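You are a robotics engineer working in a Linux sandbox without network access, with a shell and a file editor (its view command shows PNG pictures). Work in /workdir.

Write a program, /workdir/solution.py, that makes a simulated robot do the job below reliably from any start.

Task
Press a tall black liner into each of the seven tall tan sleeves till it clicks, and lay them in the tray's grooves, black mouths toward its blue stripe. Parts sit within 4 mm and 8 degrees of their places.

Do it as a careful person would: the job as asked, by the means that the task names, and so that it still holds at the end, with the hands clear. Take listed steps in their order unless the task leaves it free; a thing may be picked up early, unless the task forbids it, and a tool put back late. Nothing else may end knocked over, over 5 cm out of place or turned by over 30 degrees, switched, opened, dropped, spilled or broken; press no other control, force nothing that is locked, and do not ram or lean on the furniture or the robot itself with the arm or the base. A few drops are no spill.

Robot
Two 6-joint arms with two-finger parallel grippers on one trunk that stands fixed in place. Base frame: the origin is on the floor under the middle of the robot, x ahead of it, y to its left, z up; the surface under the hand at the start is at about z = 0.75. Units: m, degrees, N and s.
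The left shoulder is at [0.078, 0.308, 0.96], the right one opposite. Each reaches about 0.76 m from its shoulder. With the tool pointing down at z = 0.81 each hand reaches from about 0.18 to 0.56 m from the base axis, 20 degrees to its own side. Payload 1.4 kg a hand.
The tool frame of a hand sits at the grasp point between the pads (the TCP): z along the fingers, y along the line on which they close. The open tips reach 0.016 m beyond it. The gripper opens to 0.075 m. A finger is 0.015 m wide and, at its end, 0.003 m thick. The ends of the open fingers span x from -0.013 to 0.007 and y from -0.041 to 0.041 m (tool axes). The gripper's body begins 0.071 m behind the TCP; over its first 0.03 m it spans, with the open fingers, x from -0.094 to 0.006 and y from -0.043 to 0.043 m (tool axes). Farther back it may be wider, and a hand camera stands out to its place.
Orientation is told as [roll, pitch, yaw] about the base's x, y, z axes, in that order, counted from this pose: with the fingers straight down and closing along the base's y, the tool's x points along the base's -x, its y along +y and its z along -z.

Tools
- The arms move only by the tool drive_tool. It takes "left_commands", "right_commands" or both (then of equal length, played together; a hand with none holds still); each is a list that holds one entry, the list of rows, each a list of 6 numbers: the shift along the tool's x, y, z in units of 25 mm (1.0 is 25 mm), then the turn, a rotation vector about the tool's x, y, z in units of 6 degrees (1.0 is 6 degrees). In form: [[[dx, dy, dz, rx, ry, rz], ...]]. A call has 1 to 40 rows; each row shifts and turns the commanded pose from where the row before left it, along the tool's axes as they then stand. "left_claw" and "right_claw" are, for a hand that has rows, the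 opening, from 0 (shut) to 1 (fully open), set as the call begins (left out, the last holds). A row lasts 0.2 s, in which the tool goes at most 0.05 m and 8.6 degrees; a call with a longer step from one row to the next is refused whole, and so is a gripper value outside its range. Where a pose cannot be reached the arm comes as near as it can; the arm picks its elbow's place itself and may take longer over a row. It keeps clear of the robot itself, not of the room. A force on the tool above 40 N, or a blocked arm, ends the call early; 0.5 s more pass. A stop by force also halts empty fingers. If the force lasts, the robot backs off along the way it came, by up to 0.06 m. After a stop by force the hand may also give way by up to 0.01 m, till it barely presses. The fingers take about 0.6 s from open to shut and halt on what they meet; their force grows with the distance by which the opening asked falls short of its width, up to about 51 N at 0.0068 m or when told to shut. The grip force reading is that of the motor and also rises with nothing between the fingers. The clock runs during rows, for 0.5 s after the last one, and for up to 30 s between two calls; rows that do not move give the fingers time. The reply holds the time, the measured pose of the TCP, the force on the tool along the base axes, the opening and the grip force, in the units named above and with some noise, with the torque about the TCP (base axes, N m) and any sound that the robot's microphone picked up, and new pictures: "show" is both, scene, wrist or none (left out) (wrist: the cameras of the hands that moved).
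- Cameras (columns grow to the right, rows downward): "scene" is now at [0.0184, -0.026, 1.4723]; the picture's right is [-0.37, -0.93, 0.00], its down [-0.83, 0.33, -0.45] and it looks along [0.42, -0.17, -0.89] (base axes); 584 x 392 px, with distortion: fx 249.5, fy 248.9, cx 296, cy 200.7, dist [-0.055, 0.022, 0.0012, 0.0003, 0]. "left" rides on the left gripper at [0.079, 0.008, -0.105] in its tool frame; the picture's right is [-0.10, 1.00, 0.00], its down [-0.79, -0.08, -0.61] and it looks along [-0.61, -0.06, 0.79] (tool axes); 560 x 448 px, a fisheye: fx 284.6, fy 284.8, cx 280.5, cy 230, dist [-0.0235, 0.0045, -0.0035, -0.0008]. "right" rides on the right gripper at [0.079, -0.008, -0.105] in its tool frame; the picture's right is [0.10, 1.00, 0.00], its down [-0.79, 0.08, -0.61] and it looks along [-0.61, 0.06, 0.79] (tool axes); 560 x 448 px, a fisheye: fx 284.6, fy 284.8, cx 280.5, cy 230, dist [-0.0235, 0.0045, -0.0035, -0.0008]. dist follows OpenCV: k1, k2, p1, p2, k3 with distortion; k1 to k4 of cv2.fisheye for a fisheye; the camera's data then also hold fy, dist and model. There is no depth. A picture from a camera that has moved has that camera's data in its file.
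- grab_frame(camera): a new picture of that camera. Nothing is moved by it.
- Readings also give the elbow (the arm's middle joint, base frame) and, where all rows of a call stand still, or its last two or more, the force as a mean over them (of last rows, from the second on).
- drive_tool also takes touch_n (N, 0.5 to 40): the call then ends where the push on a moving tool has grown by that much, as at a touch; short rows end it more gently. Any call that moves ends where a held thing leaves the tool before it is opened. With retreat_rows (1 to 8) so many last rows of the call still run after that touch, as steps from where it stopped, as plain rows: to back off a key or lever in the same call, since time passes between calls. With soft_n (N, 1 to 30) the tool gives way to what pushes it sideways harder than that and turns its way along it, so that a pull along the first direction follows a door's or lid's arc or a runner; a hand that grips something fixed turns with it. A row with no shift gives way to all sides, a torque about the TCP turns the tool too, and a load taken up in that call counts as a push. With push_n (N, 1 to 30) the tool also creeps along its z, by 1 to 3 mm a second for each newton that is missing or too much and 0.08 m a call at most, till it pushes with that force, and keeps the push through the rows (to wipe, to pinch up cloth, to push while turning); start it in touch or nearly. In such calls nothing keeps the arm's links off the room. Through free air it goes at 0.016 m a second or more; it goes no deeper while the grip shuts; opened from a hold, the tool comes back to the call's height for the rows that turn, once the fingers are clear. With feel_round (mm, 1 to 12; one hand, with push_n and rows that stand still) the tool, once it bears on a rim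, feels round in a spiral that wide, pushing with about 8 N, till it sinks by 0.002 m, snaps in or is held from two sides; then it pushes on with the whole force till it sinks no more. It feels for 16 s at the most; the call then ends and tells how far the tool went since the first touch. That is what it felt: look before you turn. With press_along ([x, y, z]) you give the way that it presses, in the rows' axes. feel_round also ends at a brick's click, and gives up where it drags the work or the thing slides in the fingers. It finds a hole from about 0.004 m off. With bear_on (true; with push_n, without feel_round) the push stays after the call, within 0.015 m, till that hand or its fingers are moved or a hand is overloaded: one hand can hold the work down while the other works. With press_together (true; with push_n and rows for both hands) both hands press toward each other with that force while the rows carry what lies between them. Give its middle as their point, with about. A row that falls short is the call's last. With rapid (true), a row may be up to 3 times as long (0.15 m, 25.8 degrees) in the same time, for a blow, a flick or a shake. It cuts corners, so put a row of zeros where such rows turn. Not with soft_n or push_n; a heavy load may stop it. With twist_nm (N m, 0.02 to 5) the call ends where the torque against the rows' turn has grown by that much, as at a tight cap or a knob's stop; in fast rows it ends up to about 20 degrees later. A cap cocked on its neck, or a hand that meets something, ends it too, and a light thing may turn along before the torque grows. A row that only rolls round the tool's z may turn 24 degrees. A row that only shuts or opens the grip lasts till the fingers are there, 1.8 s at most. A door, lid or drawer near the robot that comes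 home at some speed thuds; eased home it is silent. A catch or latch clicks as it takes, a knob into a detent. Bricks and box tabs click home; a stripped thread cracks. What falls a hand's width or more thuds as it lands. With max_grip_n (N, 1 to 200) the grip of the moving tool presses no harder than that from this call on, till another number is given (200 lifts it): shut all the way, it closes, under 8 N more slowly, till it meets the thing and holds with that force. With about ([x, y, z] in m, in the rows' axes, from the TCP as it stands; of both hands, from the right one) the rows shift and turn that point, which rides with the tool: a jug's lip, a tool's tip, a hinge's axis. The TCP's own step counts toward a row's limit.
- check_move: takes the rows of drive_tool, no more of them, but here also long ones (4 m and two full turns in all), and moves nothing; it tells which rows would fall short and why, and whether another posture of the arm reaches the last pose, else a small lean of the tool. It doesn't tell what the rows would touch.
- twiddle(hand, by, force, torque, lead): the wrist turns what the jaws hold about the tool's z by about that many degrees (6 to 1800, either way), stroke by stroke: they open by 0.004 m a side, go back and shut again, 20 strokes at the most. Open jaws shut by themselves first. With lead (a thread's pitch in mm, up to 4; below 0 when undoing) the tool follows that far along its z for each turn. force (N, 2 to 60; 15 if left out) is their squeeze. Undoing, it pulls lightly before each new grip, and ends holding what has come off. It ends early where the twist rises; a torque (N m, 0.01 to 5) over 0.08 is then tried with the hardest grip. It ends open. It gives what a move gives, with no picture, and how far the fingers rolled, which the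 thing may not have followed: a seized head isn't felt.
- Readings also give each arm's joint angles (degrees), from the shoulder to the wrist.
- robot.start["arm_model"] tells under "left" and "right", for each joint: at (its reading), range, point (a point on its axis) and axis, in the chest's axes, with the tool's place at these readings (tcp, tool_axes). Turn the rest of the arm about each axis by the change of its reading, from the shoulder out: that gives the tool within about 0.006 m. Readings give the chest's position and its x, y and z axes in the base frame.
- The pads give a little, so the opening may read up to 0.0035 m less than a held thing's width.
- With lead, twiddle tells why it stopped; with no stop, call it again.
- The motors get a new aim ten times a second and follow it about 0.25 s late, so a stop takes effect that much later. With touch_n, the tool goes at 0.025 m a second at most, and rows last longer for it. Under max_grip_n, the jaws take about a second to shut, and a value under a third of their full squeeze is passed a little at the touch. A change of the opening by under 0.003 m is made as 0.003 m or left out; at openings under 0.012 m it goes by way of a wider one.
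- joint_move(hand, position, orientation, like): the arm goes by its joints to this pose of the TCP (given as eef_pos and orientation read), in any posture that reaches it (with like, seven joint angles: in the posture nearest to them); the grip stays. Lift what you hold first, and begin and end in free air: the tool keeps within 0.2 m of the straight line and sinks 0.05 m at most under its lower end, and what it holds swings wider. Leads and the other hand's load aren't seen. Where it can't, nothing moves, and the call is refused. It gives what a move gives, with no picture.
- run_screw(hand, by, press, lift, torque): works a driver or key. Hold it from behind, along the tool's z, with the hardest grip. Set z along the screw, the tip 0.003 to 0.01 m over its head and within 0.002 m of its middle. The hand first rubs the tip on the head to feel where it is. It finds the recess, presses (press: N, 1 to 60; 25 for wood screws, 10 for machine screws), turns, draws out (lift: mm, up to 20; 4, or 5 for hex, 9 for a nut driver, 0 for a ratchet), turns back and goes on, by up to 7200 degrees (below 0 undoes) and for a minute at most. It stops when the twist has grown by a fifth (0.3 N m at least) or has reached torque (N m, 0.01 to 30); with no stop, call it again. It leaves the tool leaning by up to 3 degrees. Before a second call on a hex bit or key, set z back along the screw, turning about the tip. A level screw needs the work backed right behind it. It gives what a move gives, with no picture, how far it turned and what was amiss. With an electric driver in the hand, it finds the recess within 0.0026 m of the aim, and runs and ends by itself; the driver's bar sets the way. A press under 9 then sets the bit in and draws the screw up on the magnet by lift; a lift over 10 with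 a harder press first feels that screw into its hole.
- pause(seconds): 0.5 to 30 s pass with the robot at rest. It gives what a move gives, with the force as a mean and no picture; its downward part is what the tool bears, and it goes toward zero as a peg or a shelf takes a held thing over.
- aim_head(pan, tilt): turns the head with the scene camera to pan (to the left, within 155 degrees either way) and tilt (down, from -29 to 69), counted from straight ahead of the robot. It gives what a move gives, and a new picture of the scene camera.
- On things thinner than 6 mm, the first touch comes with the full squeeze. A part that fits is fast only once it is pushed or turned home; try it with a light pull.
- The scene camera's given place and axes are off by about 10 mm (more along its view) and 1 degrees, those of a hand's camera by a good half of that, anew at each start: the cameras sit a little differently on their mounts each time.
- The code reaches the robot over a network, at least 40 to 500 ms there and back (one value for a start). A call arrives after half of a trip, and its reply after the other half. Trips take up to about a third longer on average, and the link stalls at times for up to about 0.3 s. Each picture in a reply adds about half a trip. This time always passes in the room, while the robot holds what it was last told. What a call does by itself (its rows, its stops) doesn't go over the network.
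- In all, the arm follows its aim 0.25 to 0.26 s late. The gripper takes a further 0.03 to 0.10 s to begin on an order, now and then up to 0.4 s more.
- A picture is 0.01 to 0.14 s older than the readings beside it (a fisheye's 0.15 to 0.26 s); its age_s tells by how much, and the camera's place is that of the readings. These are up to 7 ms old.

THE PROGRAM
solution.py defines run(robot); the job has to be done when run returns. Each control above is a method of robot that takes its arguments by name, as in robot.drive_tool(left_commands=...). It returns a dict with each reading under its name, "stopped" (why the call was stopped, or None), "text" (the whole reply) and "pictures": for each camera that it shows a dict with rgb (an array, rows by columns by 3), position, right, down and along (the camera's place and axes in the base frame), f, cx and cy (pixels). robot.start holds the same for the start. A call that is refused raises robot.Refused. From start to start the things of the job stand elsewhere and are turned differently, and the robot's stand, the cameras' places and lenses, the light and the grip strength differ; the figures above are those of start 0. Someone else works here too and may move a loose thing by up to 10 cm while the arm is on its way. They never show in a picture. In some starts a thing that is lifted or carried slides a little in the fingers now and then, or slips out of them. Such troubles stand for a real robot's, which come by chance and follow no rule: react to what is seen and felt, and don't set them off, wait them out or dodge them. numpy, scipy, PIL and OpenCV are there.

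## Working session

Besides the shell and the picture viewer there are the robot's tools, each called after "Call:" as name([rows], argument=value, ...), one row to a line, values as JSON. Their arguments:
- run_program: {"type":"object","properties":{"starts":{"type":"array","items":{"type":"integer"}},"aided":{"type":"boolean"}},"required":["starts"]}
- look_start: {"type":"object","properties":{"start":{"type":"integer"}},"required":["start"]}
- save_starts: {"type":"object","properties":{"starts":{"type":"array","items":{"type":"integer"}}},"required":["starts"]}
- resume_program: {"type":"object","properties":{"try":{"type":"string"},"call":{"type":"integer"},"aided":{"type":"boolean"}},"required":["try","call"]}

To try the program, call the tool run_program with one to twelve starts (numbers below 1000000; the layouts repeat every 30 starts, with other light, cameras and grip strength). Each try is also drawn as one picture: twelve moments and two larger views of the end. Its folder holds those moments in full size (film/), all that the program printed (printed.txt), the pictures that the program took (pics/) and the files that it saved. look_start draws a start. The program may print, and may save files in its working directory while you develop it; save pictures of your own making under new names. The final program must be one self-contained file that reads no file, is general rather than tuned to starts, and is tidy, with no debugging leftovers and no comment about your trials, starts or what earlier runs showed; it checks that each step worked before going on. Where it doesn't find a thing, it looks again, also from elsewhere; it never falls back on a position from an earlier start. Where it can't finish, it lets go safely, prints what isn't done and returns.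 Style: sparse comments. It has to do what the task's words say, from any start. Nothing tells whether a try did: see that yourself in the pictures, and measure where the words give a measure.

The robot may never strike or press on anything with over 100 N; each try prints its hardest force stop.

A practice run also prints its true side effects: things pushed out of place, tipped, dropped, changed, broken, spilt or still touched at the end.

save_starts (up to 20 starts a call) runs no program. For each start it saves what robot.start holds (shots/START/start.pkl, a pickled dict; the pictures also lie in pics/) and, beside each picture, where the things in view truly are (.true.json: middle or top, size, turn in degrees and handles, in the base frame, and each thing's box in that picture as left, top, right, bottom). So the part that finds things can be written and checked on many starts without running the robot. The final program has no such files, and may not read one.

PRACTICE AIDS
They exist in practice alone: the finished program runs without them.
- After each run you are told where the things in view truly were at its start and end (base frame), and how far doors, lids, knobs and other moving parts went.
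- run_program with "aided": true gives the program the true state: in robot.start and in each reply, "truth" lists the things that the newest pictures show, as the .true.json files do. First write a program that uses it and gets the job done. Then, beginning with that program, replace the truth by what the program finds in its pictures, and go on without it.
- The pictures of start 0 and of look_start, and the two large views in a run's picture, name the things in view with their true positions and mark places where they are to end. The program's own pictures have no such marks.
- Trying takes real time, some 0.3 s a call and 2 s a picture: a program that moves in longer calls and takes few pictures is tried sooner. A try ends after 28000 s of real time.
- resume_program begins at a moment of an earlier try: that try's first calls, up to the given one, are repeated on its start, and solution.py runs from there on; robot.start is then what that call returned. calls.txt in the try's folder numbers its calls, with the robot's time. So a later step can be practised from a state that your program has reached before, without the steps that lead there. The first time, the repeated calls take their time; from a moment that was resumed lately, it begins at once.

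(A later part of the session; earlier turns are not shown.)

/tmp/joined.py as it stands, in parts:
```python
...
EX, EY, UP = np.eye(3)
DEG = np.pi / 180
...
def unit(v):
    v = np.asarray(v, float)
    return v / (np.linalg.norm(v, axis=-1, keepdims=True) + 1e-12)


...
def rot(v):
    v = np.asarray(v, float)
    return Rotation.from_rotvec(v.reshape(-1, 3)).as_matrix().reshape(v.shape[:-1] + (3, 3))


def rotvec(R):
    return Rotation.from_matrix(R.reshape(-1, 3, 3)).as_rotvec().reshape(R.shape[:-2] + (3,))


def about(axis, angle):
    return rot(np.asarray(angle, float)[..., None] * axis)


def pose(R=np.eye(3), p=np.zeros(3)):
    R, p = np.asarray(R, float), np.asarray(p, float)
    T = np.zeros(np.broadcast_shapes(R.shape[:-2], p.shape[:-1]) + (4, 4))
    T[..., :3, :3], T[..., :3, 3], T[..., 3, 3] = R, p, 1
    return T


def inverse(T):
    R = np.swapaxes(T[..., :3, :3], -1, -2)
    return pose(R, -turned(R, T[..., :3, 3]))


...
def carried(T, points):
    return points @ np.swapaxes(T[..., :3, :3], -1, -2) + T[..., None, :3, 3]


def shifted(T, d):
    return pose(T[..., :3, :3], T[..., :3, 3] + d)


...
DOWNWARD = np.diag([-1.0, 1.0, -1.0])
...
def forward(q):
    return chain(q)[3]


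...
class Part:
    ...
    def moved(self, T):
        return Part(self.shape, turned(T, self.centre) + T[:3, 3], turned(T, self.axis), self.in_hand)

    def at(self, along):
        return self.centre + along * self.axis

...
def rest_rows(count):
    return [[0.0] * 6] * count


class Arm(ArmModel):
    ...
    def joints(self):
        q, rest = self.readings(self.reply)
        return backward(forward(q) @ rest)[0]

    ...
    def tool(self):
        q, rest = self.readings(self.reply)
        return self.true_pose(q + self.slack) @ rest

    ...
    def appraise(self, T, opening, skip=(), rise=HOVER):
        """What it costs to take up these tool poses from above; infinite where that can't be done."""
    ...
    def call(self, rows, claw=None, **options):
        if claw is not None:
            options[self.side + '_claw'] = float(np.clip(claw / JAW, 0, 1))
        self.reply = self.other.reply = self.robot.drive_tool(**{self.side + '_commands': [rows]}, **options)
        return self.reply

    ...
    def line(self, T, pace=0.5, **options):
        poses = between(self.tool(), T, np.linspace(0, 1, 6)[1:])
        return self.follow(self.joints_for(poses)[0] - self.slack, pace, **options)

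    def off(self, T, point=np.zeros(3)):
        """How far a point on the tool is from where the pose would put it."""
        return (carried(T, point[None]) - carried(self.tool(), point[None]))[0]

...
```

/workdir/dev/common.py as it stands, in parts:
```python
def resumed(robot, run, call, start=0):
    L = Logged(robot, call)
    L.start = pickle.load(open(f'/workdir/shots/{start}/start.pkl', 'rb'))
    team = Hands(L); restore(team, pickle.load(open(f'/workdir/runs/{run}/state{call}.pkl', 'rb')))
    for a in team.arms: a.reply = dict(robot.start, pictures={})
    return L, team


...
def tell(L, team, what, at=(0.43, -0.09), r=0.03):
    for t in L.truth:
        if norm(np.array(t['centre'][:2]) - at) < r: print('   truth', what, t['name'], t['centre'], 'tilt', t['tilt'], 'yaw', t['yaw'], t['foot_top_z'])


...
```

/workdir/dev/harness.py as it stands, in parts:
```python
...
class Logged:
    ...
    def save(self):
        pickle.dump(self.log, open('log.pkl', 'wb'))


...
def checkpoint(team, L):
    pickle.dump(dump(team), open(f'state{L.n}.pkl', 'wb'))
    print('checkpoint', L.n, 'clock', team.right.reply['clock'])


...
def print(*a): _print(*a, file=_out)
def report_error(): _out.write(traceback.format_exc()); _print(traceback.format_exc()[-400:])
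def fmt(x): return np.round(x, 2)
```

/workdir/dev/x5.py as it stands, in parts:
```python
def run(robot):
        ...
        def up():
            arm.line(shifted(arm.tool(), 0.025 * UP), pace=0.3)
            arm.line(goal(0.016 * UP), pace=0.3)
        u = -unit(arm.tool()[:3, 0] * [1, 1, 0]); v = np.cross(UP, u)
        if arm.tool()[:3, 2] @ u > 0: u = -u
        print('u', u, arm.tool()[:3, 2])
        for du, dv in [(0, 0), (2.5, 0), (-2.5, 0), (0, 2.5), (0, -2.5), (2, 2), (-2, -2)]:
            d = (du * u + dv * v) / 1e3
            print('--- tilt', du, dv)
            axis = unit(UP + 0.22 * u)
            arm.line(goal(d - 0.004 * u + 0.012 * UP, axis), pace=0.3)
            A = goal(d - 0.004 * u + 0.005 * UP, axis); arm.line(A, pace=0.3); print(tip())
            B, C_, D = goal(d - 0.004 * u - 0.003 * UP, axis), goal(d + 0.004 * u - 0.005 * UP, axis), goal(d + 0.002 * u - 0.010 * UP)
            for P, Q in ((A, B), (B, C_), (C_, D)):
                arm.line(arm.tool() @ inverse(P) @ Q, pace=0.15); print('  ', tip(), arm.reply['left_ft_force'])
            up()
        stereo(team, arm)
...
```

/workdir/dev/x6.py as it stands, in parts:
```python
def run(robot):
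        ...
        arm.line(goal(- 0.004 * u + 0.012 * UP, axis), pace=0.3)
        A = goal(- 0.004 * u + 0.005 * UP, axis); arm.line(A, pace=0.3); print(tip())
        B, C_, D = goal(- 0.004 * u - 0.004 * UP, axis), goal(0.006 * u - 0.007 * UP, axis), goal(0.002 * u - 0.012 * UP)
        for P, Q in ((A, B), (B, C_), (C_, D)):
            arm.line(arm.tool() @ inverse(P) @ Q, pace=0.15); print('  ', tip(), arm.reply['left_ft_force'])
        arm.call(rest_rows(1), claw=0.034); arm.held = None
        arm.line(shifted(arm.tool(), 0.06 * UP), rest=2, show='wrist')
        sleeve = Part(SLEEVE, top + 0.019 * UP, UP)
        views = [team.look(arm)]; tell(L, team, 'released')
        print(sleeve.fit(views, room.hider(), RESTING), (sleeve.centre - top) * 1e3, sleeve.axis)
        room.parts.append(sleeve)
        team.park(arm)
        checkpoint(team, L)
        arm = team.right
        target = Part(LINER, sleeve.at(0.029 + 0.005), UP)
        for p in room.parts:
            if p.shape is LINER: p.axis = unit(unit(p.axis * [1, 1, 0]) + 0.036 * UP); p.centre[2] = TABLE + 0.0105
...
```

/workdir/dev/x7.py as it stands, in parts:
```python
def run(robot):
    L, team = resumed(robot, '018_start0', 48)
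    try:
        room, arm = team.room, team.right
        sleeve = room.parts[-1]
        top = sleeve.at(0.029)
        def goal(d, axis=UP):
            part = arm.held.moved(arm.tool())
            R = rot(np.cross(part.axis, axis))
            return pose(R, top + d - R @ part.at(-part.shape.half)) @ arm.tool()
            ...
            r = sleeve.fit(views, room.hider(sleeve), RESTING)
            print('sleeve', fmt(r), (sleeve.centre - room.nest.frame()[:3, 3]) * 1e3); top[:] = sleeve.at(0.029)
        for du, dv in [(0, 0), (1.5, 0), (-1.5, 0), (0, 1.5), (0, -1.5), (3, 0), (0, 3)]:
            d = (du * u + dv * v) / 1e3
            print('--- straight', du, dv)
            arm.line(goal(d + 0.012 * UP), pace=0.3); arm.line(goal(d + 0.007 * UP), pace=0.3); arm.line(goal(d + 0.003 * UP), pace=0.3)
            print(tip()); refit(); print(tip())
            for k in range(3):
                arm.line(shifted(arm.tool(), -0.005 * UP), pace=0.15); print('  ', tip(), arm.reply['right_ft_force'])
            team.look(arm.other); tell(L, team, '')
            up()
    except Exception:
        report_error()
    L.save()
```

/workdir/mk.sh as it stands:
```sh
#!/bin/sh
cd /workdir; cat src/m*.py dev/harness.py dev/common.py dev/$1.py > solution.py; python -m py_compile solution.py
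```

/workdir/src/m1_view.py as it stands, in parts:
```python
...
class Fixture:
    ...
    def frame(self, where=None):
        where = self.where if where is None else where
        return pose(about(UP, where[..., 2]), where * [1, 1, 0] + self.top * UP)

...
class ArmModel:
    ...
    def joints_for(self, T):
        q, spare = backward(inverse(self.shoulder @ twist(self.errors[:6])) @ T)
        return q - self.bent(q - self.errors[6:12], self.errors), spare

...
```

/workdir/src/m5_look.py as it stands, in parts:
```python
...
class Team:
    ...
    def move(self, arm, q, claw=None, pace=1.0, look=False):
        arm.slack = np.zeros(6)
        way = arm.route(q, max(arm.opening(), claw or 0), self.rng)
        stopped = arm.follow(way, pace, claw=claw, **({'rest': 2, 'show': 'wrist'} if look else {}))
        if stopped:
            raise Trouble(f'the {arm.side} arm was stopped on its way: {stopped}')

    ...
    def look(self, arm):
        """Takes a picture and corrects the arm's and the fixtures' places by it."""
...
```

```bash
cd /workdir; d=$(ls -d runs/* | tail -1); cat $d/out.txt
```

```text
--- straight 0 0
[0.36 0.76 1.63]
sleeve [0.36 1.  ] [ 0.06 -2.38 19.01]
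[ 2.19 -1.1   1.55]
   [ 2.06 -1.23 -2.14] [-0.2, -0.2, 0.8]
   [ 2.09 -0.75 -8.21] [-0.4, -0.2, 0.4]
   [  3.02  -0.39 -12.79] [-0.5, -1.5, 0.0]
   truth  tall tan sleeve [0.43, -0.09, 0.787] tilt 1 yaw -71.0 [0.758, 0.816]
   truth  tall black liner [0.429, -0.09, 0.831] tilt 1 yaw 142.0 [0.803, 0.858]
--- straight 1.5 0
[ 2.01 -0.38  3.65]
sleeve [0.36 1.  ] [-0.33 -3.44 19.01]
[ 2.27 -1.35  3.35]
   [ 2.15 -2.79 -0.46] [-0.6, -0.2, 1.0]
   [ 2.8  -2.67 -5.96] [-0.2, 0.0, 1.8]
   [  2.37  -1.92 -11.43] [-0.2, -0.4, 0.7]
   truth  tall tan sleeve [0.43, -0.09, 0.787] tilt 0 yaw -71.0 [0.758, 0.816]
   truth  tall black liner [0.43, -0.089, 0.832] tilt 1 yaw 142.0 [0.804, 0.86]
--- straight -1.5 0
[-2.   -2.51  3.62]
sleeve [0.43 1.  ] [ 0.07 -1.8  19.01]
[-2.04 -0.99  3.57]
   [-1.62 -0.25 -0.51] [-1.1, -1.3, 1.6]
   [-2.11 -0.96 -0.73] [0.1, -0.4, 4.8]
   [-4.24 -1.67 -0.78] [0.0, 0.5, 4.1]
   truth  tall tan sleeve [0.432, -0.091, 0.788] tilt 3 yaw -70.0 [0.758, 0.817]
   truth  tall black liner [0.434, -0.093, 0.843] tilt 3 yaw 142.0 [0.815, 0.872]
--- straight 0 1.5
[0.16 1.23 2.99]
sleeve [0.39 0.92] [-0.65 -2.7  19.01]
[-0.69 -0.46  2.85]
   [-0.71  0.09 -0.31] [-1.0, -2.5, 2.4]
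   [-3.46  0.05 -0.6 ] [-0.3, -1.6, 3.3]
   [-4.67 -0.38 -1.16] [-1.0, -1.6, 3.1]
   truth  tall tan sleeve [0.431, -0.091, 0.788] tilt 3 yaw -70.0 [0.758, 0.817]
   truth  tall black liner [0.433, -0.094, 0.843] tilt 3 yaw 142.0 [0.815, 0.871]
--- straight 0 -1.5
[ 0.   -0.23  1.93]
sleeve [0.39 1.  ] [ 0.01 -1.27 19.01]
[0.06 0.96 1.6 ]
   [-0.    1.28 -4.57] [-1.5, -2.5, 1.2]
   [ 0.24  0.6  -8.17] [0.3, -0.1, 0.9]
   [  0.66   0.66 -12.86] [0.2, 0.5, 0.9]
   truth  tall tan sleeve [0.43, -0.09, 0.787] tilt 1 yaw -69.0 [0.758, 0.817]
   truth  tall black liner [0.43, -0.09, 0.831] tilt 1 yaw 142.0 [0.803, 0.859]
--- straight 3 0
[ 2.92 -0.81  3.11]
sleeve [0.39 1.  ] [-0.35 -2.34 19.01]
[ 3.05 -1.63  3.08]
   [ 3.76 -2.27 -1.51] [-2.6, -3.8, 2.7]
   [ 3.71 -2.49 -6.8 ] [1.4, 4.0, -0.5]
   [  3.31  -1.55 -13.16] [-0.8, -0.3, 0.8]
   truth  tall tan sleeve [0.43, -0.089, 0.787] tilt 2 yaw -70.0 [0.758, 0.817]
   truth  tall black liner [0.429, -0.088, 0.831] tilt 1 yaw 142.0 [0.803, 0.859]
--- straight 0 3
[0.9  1.92 3.06]
sleeve [0.43 1.  ] [-0.41 -2.2  19.01]
[0.81 1.75 2.91]
   [ 0.89  1.17 -0.56] [-0.1, -0.8, 1.5]
   [-1.43  1.28 -0.61] [-2.0, -4.4, 5.1]
   [-2.11  0.76 -0.94] [-0.7, -0.8, 3.4]
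   truth  tall tan sleeve [0.431, -0.09, 0.787] tilt 2 yaw -69.0 [0.758, 0.817]
   truth  tall black liner [0.431, -0.093, 0.844] tilt 3 yaw 142.0 [0.815, 0.872]
```

```bash
cd /workdir/dev; cat > x8.py <<'E'


def run(robot):
    L, team = resumed(robot, '018_start0', 48)
    try:
        room, arm = team.room, team.right
        sleeve = room.parts[-1]
        top = room.nest.frame()[:3, 3] + 0.048 * UP
        def goal(d, axis=UP):
            part = arm.held.moved(arm.tool())
            R = rot(np.cross(part.axis, axis))
            return pose(R, top + d - R @ part.at(-part.shape.half)) @ arm.tool()
        u = -unit(arm.tool()[:3, 2] * [1, 1, 0]); v = np.cross(UP, u)
        def tip():
            return np.array([u, v, UP]) @ (arm.held.moved(arm.tool()).at(-arm.held.shape.half) - top) * 1e3
        def up():
            arm.line(shifted(arm.tool(), 0.030 * UP), pace=0.3)
        w = -u
        for du, dv in [(0, 0), (3, 0), (-3, 0), (0, 3), (0, -3), (2.5, 2.5), (-2.5, -2.5), (2.5, -2.5), (-2.5, 2.5), (0, 0)]:
            up()
            d = (du * u + dv * v) / 1e3
            print('--- tilt', du, dv)
            axis = unit(UP + 0.27 * w)
            arm.line(goal(d - 0.004 * w + 0.013 * UP, axis), pace=0.3)
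            A = goal(d - 0.004 * w + 0.006 * UP, axis); arm.line(A, pace=0.3); print(tip())
            B, C_, D, E = goal(d - 0.004 * w - 0.004 * UP, axis), goal(d + 0.005 * w - 0.007 * UP, axis), goal(d + 0.002 * w - 0.011 * UP), goal(d - 0.018 * UP)
            for P, Q in ((A, B), (B, C_), (C_, D), (D, E)):
                arm.line(arm.tool() @ inverse(P) @ Q, pace=0.15); print('  ', tip(), arm.reply['right_ft_force'])
            team.look(arm.other); tell(L, team, '')
        checkpoint(team, L)
        arm.call(rest_rows(2), claw=0.03); arm.held = None
        team.look(arm.other); tell(L, team, 'released')
        arm.line(shifted(arm.tool(), 0.05 * UP), rest=2, show='wrist')
        team.look(arm); tell(L, team, 'released')
        checkpoint(team, L)
    except Exception:
        report_error()
    L.save()
E
cd ..; ./mk.sh x8
```

```text
(no output)
```

Call:
resume_program(try="018_start0", call=48, aided=true)

```text
start 0: the program ran to its end; ended at 321 s after 83 calls; force stops 0; side effects: none; picture: runs/020_start0/film.png
truly, at the start (base frame, m): striped grooved tray middle [0.238, -0.129, 0.756], turned -91.0 degrees; tall tan sleeve middle [0.503, 0.184, 0.783], turned -89.0 degrees; tall tan sleeve middle [0.507, 0.13, 0.783], turned -89.0 degrees; tall tan sleeve middle [0.503, 0.076, 0.783], turned -89.0 degrees; tall tan sleeve middle [0.507, 0.022, 0.783], turned -89.0 degrees; tall tan sleeve middle [0.429, 0.022, 0.783], turned -89.0 degrees; tall tan sleeve middle [0.431, 0.165, 0.766], turned -80.0 degrees; tall tan sleeve middle [0.432, 0.101, 0.766], turned -95.0 degrees; tall black liner middle [0.491, -0.065, 0.76], turned -79.0 degrees; tall black liner middle [0.34, -0.117, 0.761], turned -140.0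 degrees; tall black liner middle [0.523, -0.35, 0.76], turned -53.0 degrees; tall black liner middle [0.59, -0.346, 0.761], turned -127.0 degrees; tall black liner middle [0.333, -0.219, 0.761], turned -95.0 degrees; tall black liner middle [0.522, -0.139, 0.761], turned -167.0 degrees; tall black liner middle [0.395, -0.449, 0.761], turned -4.0 degrees; liner rack middle [0.44, -0.275, 0.758], turned -90.0 degrees
truly, at the end (base frame, m): striped grooved tray middle [0.238, -0.129, 0.756], turned -91.0 degrees; tall tan sleeve middle [0.503, 0.184, 0.783], turned -89.0 degrees; tall tan sleeve middle [0.507, 0.13, 0.783], turned -89.0 degrees; tall tan sleeve middle [0.503, 0.076, 0.783], turned -89.0 degrees; tall tan sleeve middle [0.507, 0.022, 0.783], turned -89.0 degrees; tall tan sleeve middle [0.43, -0.09, 0.787], turned -87.0 degrees; tall tan sleeve middle [0.431, 0.165, 0.766], turned -80.0 degrees; tall tan sleeve middle [0.432, 0.101, 0.766], turned -95.0 degrees; tall black liner middle [0.491, -0.065, 0.76], turned -79.0 degrees; tall black liner middle [0.34, -0.117, 0.761], turned -140.0 degrees; tall black liner middle [0.523, -0.35, 0.76], turned -53.0 degrees; tall black liner middle [0.59, -0.346, 0.761], turned -127.0 degrees; tall black liner middle [0.333, -0.219, 0.761], turned -95.0 degrees; tall black liner middle [0.522, -0.139, 0.761], turned -167.0 degrees; tall black liner middle [0.43, -0.09, 0.793], turned 138.0 degrees; liner rack middle [0.44, -0.275, 0.758], turned -90.0 degrees
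```

```bash
cd /workdir; d=$(ls -d runs/* | tail -1); cat $d/out.txt | sed 's/truth  tall//; s/yaw [-0-9.]*//'; ls $d/pics | tail -8
```

```text
--- tilt 0 0
[ 3.51 -1.15  8.2 ]
   [ 3.73 -3.18  0.07] [1.5, 2.4, 0.6]
   [-6.49 -1.09 -5.21] [0.4, 2.7, 0.4]
   [-2.49 -1.66 -9.8 ] [-1.0, -2.2, 0.7]
   [ -1.29  -1.71 -12.38] [-0.9, -2.5, 2.1]
    tan sleeve [0.431, -0.089, 0.788] tilt 3  [0.758, 0.817]
    black liner [0.432, -0.089, 0.831] tilt 2  [0.803, 0.859]
--- tilt 3 0
[7.41 1.29 5.45]
   [ 6.99 -0.69 -0.18] [1.3, 0.5, 2.6]
   [-2.35 -3.44 -0.35] [-0.9, -0.1, 1.8]
   [ 1.16 -0.21 -8.93] [-0.1, -0.8, 0.6]
   [  2.95   0.81 -16.27] [-0.3, -1.5, 0.5]
    tan sleeve [0.429, -0.089, 0.788] tilt 3  [0.758, 0.817]
    black liner [0.428, -0.088, 0.827] tilt 1  [0.799, 0.855]
--- tilt -3 0
[ 1.08 -0.23  7.92]
   [ 1.22 -0.68 -3.36] [-0.8, -0.3, 1.6]
   [-7.59 -0.32 -6.86] [0.6, 1.8, -0.5]
   [ -3.66  -1.11 -10.63] [-2.0, -4.5, 2.0]
   [ -2.61  -0.92 -16.1 ] [-0.6, -0.7, 0.4]
    tan sleeve [0.432, -0.09, 0.788] tilt 4  [0.758, 0.817]
    black liner [0.433, -0.09, 0.827] tilt 1  [0.8, 0.855]
--- tilt 0 3
[3.34 1.62 8.02]
   [ 3.74  1.95 -0.27] [0.9, 3.1, 0.8]
   [-4.98  2.21 -4.27] [-0.2, -0.2, 1.3]
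   [-1.01  1.31 -9.37] [-1.5, -5.2, 2.8]
   [  1.12   2.33 -16.19] [-0.1, -1.3, 1.3]
    tan sleeve [0.429, -0.09, 0.787] tilt 1  [0.758, 0.817]
    black liner [0.428, -0.09, 0.827] tilt 1  [0.799, 0.855]
--- tilt 0 -3
[ 4.09 -3.2   7.88]
   [ 4.41 -3.84  0.28] [-1.5, -1.4, 2.3]
   [-5.18 -8.55  0.07] [0.2, 2.3, 2.1]
   [-3.47 -7.53  1.57] [-0.9, -0.6, 2.6]
   [-2.73 -9.83  0.85] [-1.9, -2.8, 5.5]
    tan sleeve [0.433, -0.089, 0.788] tilt 8  [0.758, 0.819]
    black liner [0.436, -0.082, 0.845] tilt 4  [0.817, 0.874]
--- tilt 2.5 2.5
[6.7  0.21 8.6 ]
   [ 5.84  0.15 -0.43] [0.7, 0.4, 1.9]
   [-3.9   0.45 -2.66] [-2.3, -4.5, 1.5]
   [ 0.16  0.3  -8.93] [-0.4, -2.0, 1.2]
   [  2.8   -0.89 -15.3 ] [2.3, 3.4, 0.0]
    tan sleeve [0.43, -0.088, 0.788] tilt 3  [0.758, 0.817]
    black liner [0.429, -0.087, 0.828] tilt 1  [0.8, 0.856]
--- tilt -2.5 -2.5
[ 1.45 -3.37  7.97]
   [ 2.33 -5.59  0.44] [-3.0, -4.6, 3.6]
   [-7.84 -8.72  0.17] [-0.1, -1.1, 1.5]
   [-5.9  -7.69 -0.22] [-0.1, -1.8, 2.6]
   [-6.07 -9.78 -0.19] [-0.8, -3.0, 4.1]
    tan sleeve [0.43, -0.089, 0.787] tilt 2  [0.758, 0.817]
    black liner [0.439, -0.085, 0.844] tilt 4  [0.815, 0.872]
--- tilt 2.5 -2.5
[ 6.65 -2.9   8.87]
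   [ 6.12 -4.32  0.85] [-1.3, -1.4, 1.6]
   [-4.11 -7.95  0.86] [0.3, -0.1, 1.9]
   [-2.98 -7.28  0.08] [0.4, -2.9, 2.6]
   [ -3.47 -10.18  -0.14] [0.5, 2.4, 2.0]
    tan sleeve [0.431, -0.088, 0.788] tilt 3  [0.758, 0.818]
    black liner [0.437, -0.084, 0.844] tilt 4  [0.815, 0.872]
--- tilt -2.5 2.5
[1.71 0.9  8.79]
   [ 2.07  0.49 -1.79] [-1.6, -1.6, 1.9]
   [-7.67  1.96 -5.08] [0.0, 0.6, 0.7]
   [-3.84  1.07 -9.04] [-0.6, -1.3, 1.5]
   [ -2.43   1.   -16.19] [0.0, -1.4, 1.2]
    tan sleeve [0.431, -0.091, 0.787] tilt 2  [0.758, 0.817]
    black liner [0.431, -0.092, 0.827] tilt 1  [0.799, 0.855]
--- tilt 0 0
[ 3.16 -0.96  6.8 ]
   [ 3.22 -3.5  -0.16] [0.5, 2.0, 1.3]
   [-5.96 -1.62 -4.74] [-2.0, -2.6, 1.8]
   [-3.39 -0.75 -9.2 ] [-2.0, -6.3, 1.7]
   [ -0.74  -1.71 -15.68] [0.1, -1.5, 0.4]
    tan sleeve [0.431, -0.089, 0.788] tilt 3  [0.758, 0.817]
    black liner [0.432, -0.088, 0.828] tilt 1  [0.8, 0.855]
checkpoint 128 clock 315.5
   truth released tall tan sleeve [0.43, -0.09, 0.787] tilt 0  [0.758, 0.816]
   truth released tall black liner [0.43, -0.09, 0.793] tilt 0  [0.765, 0.82]
   truth released tall tan sleeve [0.43, -0.09, 0.787] tilt 0  [0.758, 0.816]
   truth released tall black liner [0.43, -0.09, 0.793] tilt 0  [0.765, 0.82]
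checkpoint 131 clock 320.6
152_left.json
152_left.png
161_left.json
161_left.png
163_left.json
163_left.png
164_right.json
164_right.png
```

```bash
cd /workdir/dev; cat > x9.py <<'E'


STIFFNESS = np.array([80, 80, 80, 40, 10, 10])
def extra(r): return [l for l in r['text'].split('\n') if not l.startswith(('left', 'right', 'chest', 'head', 'clock'))]

def run(robot):
    L, team = resumed(robot, '020_start0', 131)
    try:
        room, arm = team.room, team.right
        sleeve = room.parts[-1]
        top = room.nest.frame()[:3, 3] + 0.052 * UP
        G = pose(DOWNWARD) @ pose(p=[-0.0015, 0, -0.016])
        B = pose(p=top) @ pose(about(UP, np.arange(0, 360, 10) * DEG)) @ G
        b = arm.appraise(B, 0.014, (sleeve,)); T = B[b.argmin()]; print(fmt(b))
        team.move(arm, arm.joints_for(shifted(T, 0.02 * UP))[0], claw=0.014, look=True)
        team.look(arm)
        for z in (0.012, 0.006, 0.003, 0.0):
            arm.line(shifted(T, z * UP), pace=0.2); print(arm.off(T) * 1e3, arm.reply['right_ft_force'])
        team.look(arm); team.look(arm.other); tell(L, team, 'touch')
        checkpoint(team, L)
        q = arm.joints(); print(q / DEG)
        tips = lambda q: carried(forward(q), np.array([[0.0015, 0, 0.016]]))[..., 0, :]
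        J = (tips(q + 1e-6 * np.eye(6)) - tips(q)) / 1e-6
        dq = J @ (-UP) / STIFFNESS
        print('per N', dq / DEG, dq @ J * 1e3)
        for k in range(9):
            poses = forward(q + dq * np.linspace(4 * k, 4 * k + 4, 4)[:, None]); steps = inverse(poses[:-1]) @ poses[1:]
            r = arm.call(np.c_[steps[:, :3, 3] / 0.025, rotvec(steps[:, :3, :3]) / (6 * DEG)].tolist())
            print(4 * k + 4, arm.off(T) * 1e3, r['right_ft_force'], r['right_moment'], (arm.joints() - q) / DEG, extra(r))
            if r['stopped'] or 'click' in r['text']: break
        team.look(arm); team.look(arm.other); tell(L, team, 'pressed')
        poses = forward(q + dq * np.linspace(4 * k + 4, 0, 8)[:, None]); steps = inverse(poses[:-1]) @ poses[1:]
        r = arm.call(np.c_[steps[:, :3, 3] / 0.025, rotvec(steps[:, :3, :3]) / (6 * DEG)].tolist())
        print(arm.off(T) * 1e3, r['right_ft_force'])
        arm.line(shifted(T, 0.04 * UP), rest=2, show='wrist', claw=0.04)
        team.look(arm); team.look(arm.other); tell(L, team, 'after')
        checkpoint(team, L)
    except Exception:
        report_error()
    L.save()
E
cd ..; ./mk.sh x9
```

```text
(no output)
```

Call:
resume_program(try="020_start0", call=131, aided=true)

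```text
start 0: the program ran to its end; ended at 321 s after 0 calls; force stops 0; side effects: none; picture: runs/021_start0/film.png
truly, at the start (base frame, m): striped grooved tray middle [0.238, -0.129, 0.756], turned -91.0 degrees; tall tan sleeve middle [0.503, 0.184, 0.783], turned -89.0 degrees; tall tan sleeve middle [0.507, 0.13, 0.783], turned -89.0 degrees; tall tan sleeve middle [0.503, 0.076, 0.783], turned -89.0 degrees; tall tan sleeve middle [0.507, 0.022, 0.783], turned -89.0 degrees; tall tan sleeve middle [0.429, 0.022, 0.783], turned -89.0 degrees; tall tan sleeve middle [0.431, 0.165, 0.766], turned -80.0 degrees; tall tan sleeve middle [0.432, 0.101, 0.766], turned -95.0 degrees; tall black liner middle [0.491, -0.065, 0.76], turned -79.0 degrees; tall black liner middle [0.34, -0.117, 0.761], turned -140.0 degrees; tall black liner middle [0.523, -0.35, 0.76], turned -53.0 degrees; tall black liner middle [0.59, -0.346, 0.761], turned -127.0 degrees; tall black liner middle [0.333, -0.219, 0.761], turned -95.0 degrees; tall black liner middle [0.522, -0.139, 0.761], turned -167.0 degrees; tall black liner middle [0.395, -0.449, 0.761], turned -4.0 degrees; liner rack middle [0.44, -0.275, 0.758], turned -90.0 degrees
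truly, at the end (base frame, m): striped grooved tray middle [0.238, -0.129, 0.756], turned -91.0 degrees; tall tan sleeve middle [0.503, 0.184, 0.783], turned -89.0 degrees; tall tan sleeve middle [0.507, 0.13, 0.783], turned -89.0 degrees; tall tan sleeve middle [0.503, 0.076, 0.783], turned -89.0 degrees; tall tan sleeve middle [0.507, 0.022, 0.783], turned -89.0 degrees; tall tan sleeve middle [0.429, -0.09, 0.787], turned -89.0 degrees; tall tan sleeve middle [0.431, 0.165, 0.766], turned -80.0 degrees; tall tan sleeve middle [0.432, 0.101, 0.766], turned -95.0 degrees; tall black liner middle [0.491, -0.065, 0.76], turned -79.0 degrees; tall black liner middle [0.34, -0.117, 0.761], turned -140.0 degrees; tall black liner middle [0.523, -0.35, 0.76], turned -53.0 degrees; tall black liner middle [0.59, -0.346, 0.761], turned -127.0 degrees; tall black liner middle [0.333, -0.219, 0.761], turned -95.0 degrees; tall black liner middle [0.522, -0.139, 0.761], turned -167.0 degrees; tall black liner middle [0.429, -0.09, 0.793], turned 103.0 degrees; liner rack middle [0.44, -0.275, 0.758], turned -90.0 degrees
ints_for(shifted(T, 0.02 * UP))[0], claw=0.014, look=True)
    ~~~~~~~~~^^^^^^^^^^^^^^^^^^^^^^^^^^^^^^^^^^^^^^^^^^^^^^^^^^^^^^^^^^^^^^^^^^^^^^
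  File "solution.py", line 1123, in move
    way = arm.route(q, max(arm.opening(), claw or 0), self.rng)
  File "solution.py", line 1102, in route
    raise Trouble(f'no clear way for the {self.side} arm')
<run_path>.Trouble: no clear way for the right arm
```

```bash
cd /workdir; d=$(ls -d runs/* | tail -1); cat $d/out.txt | sed 's/truth  tall//; s/yaw [-0-9.]*//'; ls $d/pics | grep png| tail -9
```

```text
[0.04 0.04 0.05 0.05 0.04 0.04 0.03 0.03 0.02 0.02 0.01 0.01 0.01 0.02 0.1   inf  inf  inf  inf  inf  inf  inf  inf  inf  inf  inf  inf 0.37 0.07 0.02 0.01 0.01 0.01 0.02 0.02 0.03]
Traceback (most recent call last):
  File "solution.py", line 1443, in run
    team.move(arm, arm.joints_for(shifted(T, 0.02 * UP))[0], claw=0.014, look=True)
    ~~~~~~~~~^^^^^^^^^^^^^^^^^^^^^^^^^^^^^^^^^^^^^^^^^^^^^^^^^^^^^^^^^^^^^^^^^^^^^^
  File "solution.py", line 1123, in move
    way = arm.route(q, max(arm.opening(), claw or 0), self.rng)
  File "solution.py", line 1102, in route
    raise Trouble(f'no clear way for the {self.side} arm')
<run_path>.Trouble: no clear way for the right arm
165_right.png
```

```bash
cd /workdir; ls; wc -l src/*.py dev/*.py; cat mk.sh; cat src/m0_geom.py
```

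```text
__pycache__
dev
lay.py
mk.sh
pics
runs
shots
solution.py
src
start0
view
   144 src/m0_geom.py
   435 src/m1_view.py
   146 src/m2_parts.py
   187 src/m3_room.py
   191 src/m4_arm.py
   142 src/m5_look.py
    65 src/m6_hand.py
    20 dev/a1.py
    22 dev/a2.py
    25 dev/a3.py
     8 dev/a4.py
    27 dev/a5.py
    42 dev/a6.py
    19 dev/a7.py
    56 dev/a8.py
    17 dev/base.py
    67 dev/cam.py
    59 dev/common.py
     9 dev/crop.py
    34 dev/e1.py
    24 dev/e2.py
    27 dev/e3.py
    11 dev/e4.py
    30 dev/e5.py
    59 dev/harness.py
    43 dev/kin.py
    43 dev/lib.py
    10 dev/rec.py
    18 dev/sheet.py
    18 dev/stiff.py
     6 dev/sub.py
    13 dev/t1.py
    47 dev/t10.py
    21 dev/t11.py
    10 dev/t12.py
    11 dev/t13.py
    37 dev/t14.py
     5 dev/t15.py
    10 dev/t2.py
    45 dev/t3.py
    33 dev/t4.py
    26 dev/t5.py
    20 dev/t6.py
    32 dev/t7.py
    17 dev/t8.py
    26 dev/t9.py
    19 dev/x1.py
    63 dev/x2.py
    40 dev/x3.py
    54 dev/x4.py
    43 dev/x5.py
    54 dev/x6.py
    34 dev/x7.py
    38 dev/x8.py
    40 dev/x9.py
  2742 total
#!/bin/sh
cd /workdir; cat src/m*.py dev/harness.py dev/common.py dev/$1.py > solution.py; python -m py_compile solution.py
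"""Presses a liner into each of seven sleeves and lays the cases in the grooved tray.

The arms' readings are off by degrees, so both arms are first calibrated with their hand cameras
against the tray, the rack and the nest. Poses are 4x4 matrices in a frame whose table top is at TABLE.
"""
import cv2
import numpy as np
from scipy.spatial.transform import Rotation

TABLE = 0.75
EX, EY, UP = np.eye(3)
DEG = np.pi / 180


class Trouble(Exception):
    """A step did not work."""


# ---------------------------------------------------------------- geometry

def unit(v):
    v = np.asarray(v, float)
    return v / (np.linalg.norm(v, axis=-1, keepdims=True) + 1e-12)


def norm(v):
    return np.linalg.norm(v, axis=-1)


def dot(a, b):
    return np.sum(np.multiply(a, b), axis=-1)


def rot(v):
    v = np.asarray(v, float)
    return Rotation.from_rotvec(v.reshape(-1, 3)).as_matrix().reshape(v.shape[:-1] + (3, 3))


def rotvec(R):
    return Rotation.from_matrix(R.reshape(-1, 3, 3)).as_rotvec().reshape(R.shape[:-2] + (3,))


def about(axis, angle):
    return rot(np.asarray(angle, float)[..., None] * axis)


def pose(R=np.eye(3), p=np.zeros(3)):
    R, p = np.asarray(R, float), np.asarray(p, float)
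    T = np.zeros(np.broadcast_shapes(R.shape[:-2], p.shape[:-1]) + (4, 4))
    T[..., :3, :3], T[..., :3, 3], T[..., 3, 3] = R, p, 1
    return T


def inverse(T):
    R = np.swapaxes(T[..., :3, :3], -1, -2)
    return pose(R, -turned(R, T[..., :3, 3]))


def turned(R, v):
    return np.einsum('...ij,...j->...i', R[..., :3, :3], v)


def carried(T, points):
    return points @ np.swapaxes(T[..., :3, :3], -1, -2) + T[..., None, :3, 3]


def shifted(T, d):
    return pose(T[..., :3, :3], T[..., :3, 3] + d)


def twist(x):
    return pose(rot(x[..., 3:6]), x[..., :3])


def between(A, B, t):
    t = np.asarray(t, float)[..., None]
    return pose(A[:3, :3] @ rot(t * rotvec(A[:3, :3].T @ B[:3, :3])), A[:3, 3] + t * (B[:3, 3] - A[:3, 3]))


def heading(yaw):
    return np.stack([np.cos(yaw), np.sin(yaw), np.zeros_like(yaw)], -1)


def frame_of(axis, centre=np.zeros(3)):
    """A pose with z along the axis; unless that is steep, y is level and x points up."""
    y = unit(np.cross(axis, UP if abs(axis[2]) < 0.9 else EX))
    return pose(np.stack([np.cross(y, axis), y, axis], 1), centre)


def grid(*axes):
    return np.stack(np.meshgrid(*axes, indexing='ij'), -1).reshape(-1, len(axes))


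# ---------------------------------------------------------------- arm kinematics

DOWNWARD = np.diag([-1.0, 1.0, -1.0])
FLANGE = np.array([[0.0, 0, 1], [0, 1, 0], [-1, 0, 0]])
HIP, UPPER_ARM, FOREARM, WRIST = 0.02, 0.264, np.array([0.245, 0, 0.06]), 0.0741
WRIST_TO_TCP = np.array([0.044, 0, 0.1663])
LOWEST = np.array([-145, -88, -88, -88, -88, -118]) * DEG
HIGHEST = np.array([145, 118, 85, 88, 88, 118]) * DEG


def chain(q):
    """Elbow, wrist pitch joint, wrist frame and tool pose in the shoulder's frame."""
    swing = about(UP, q[..., 0])
    R1, R2, R3 = (swing @ about(EY, np.sum(q[..., 1:k], -1)) for k in (2, 3, 4))
    elbow = HIP * swing[..., 0] + UPPER_ARM * R1[..., 2]
    pitch = elbow + R2 @ FOREARM
    wrist = pose(R3, pitch + WRIST * R3[..., 0])
    R = R3 @ about(UP, q[..., 4]) @ about(EX, q[..., 5]) @ FLANGE
    return elbow, pitch, wrist, pose(R, wrist[..., :3, 3] + R @ WRIST_TO_TCP)


def forward(q):
    return chain(q)[3]


def backward(T):
    """Joint angles with the elbow up, and the reach that is left over."""
    w = T[..., :3, 3] - T[..., :3, :3] @ WRIST_TO_TCP
    swing = np.arctan2(w[..., 1], w[..., 0])
    M = about(UP, -swing) @ T[..., :3, :3] @ FLANGE.T
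    pitch = np.arctan2(-M[..., 2, 0], M[..., 0, 0])
    pitch = np.where(pitch < -np.pi / 2, pitch + 2 * np.pi, pitch)
    r = np.hypot(w[..., 0], w[..., 1]) - HIP - WRIST * np.cos(pitch)
    z = w[..., 2] + WRIST * np.sin(pitch)
    span, fore = np.hypot(r, z), norm(FOREARM)
    bend = np.arccos(np.clip((span ** 2 - UPPER_ARM ** 2 - fore ** 2) / (2 * UPPER_ARM * fore), -1, 1))
    shoulder = np.arctan2(r, z) - np.arctan2(fore * np.sin(bend), UPPER_ARM + fore * np.cos(bend))
    elbow = bend - np.arctan2(FOREARM[0], FOREARM[2])
    q = [swing, shoulder, elbow, pitch - shoulder - elbow,
         np.arcsin(np.clip(M[..., 1, 0], -1, 1)), np.arctan2(-M[..., 1, 2], M[..., 1, 1])]
    return np.stack(q, -1), UPPER_ARM + fore - span


def read_joints(reply, side):
    q = (np.delete(reply[side + '_joint angles'], 2) - np.array([0, 0, 90, 0, 90, 0])) * DEG
    return q * ([1, 1, 1, 1, -1, 1] if side == 'right' else [-1, 1, 1, 1, 1, -1])


def read_pose(reply, side):
    R = Rotation.from_euler('xyz', reply[side + '_orientation'], degrees=True).as_matrix()
    return pose(R @ DOWNWARD, reply[side + '_eef_pos'])
```

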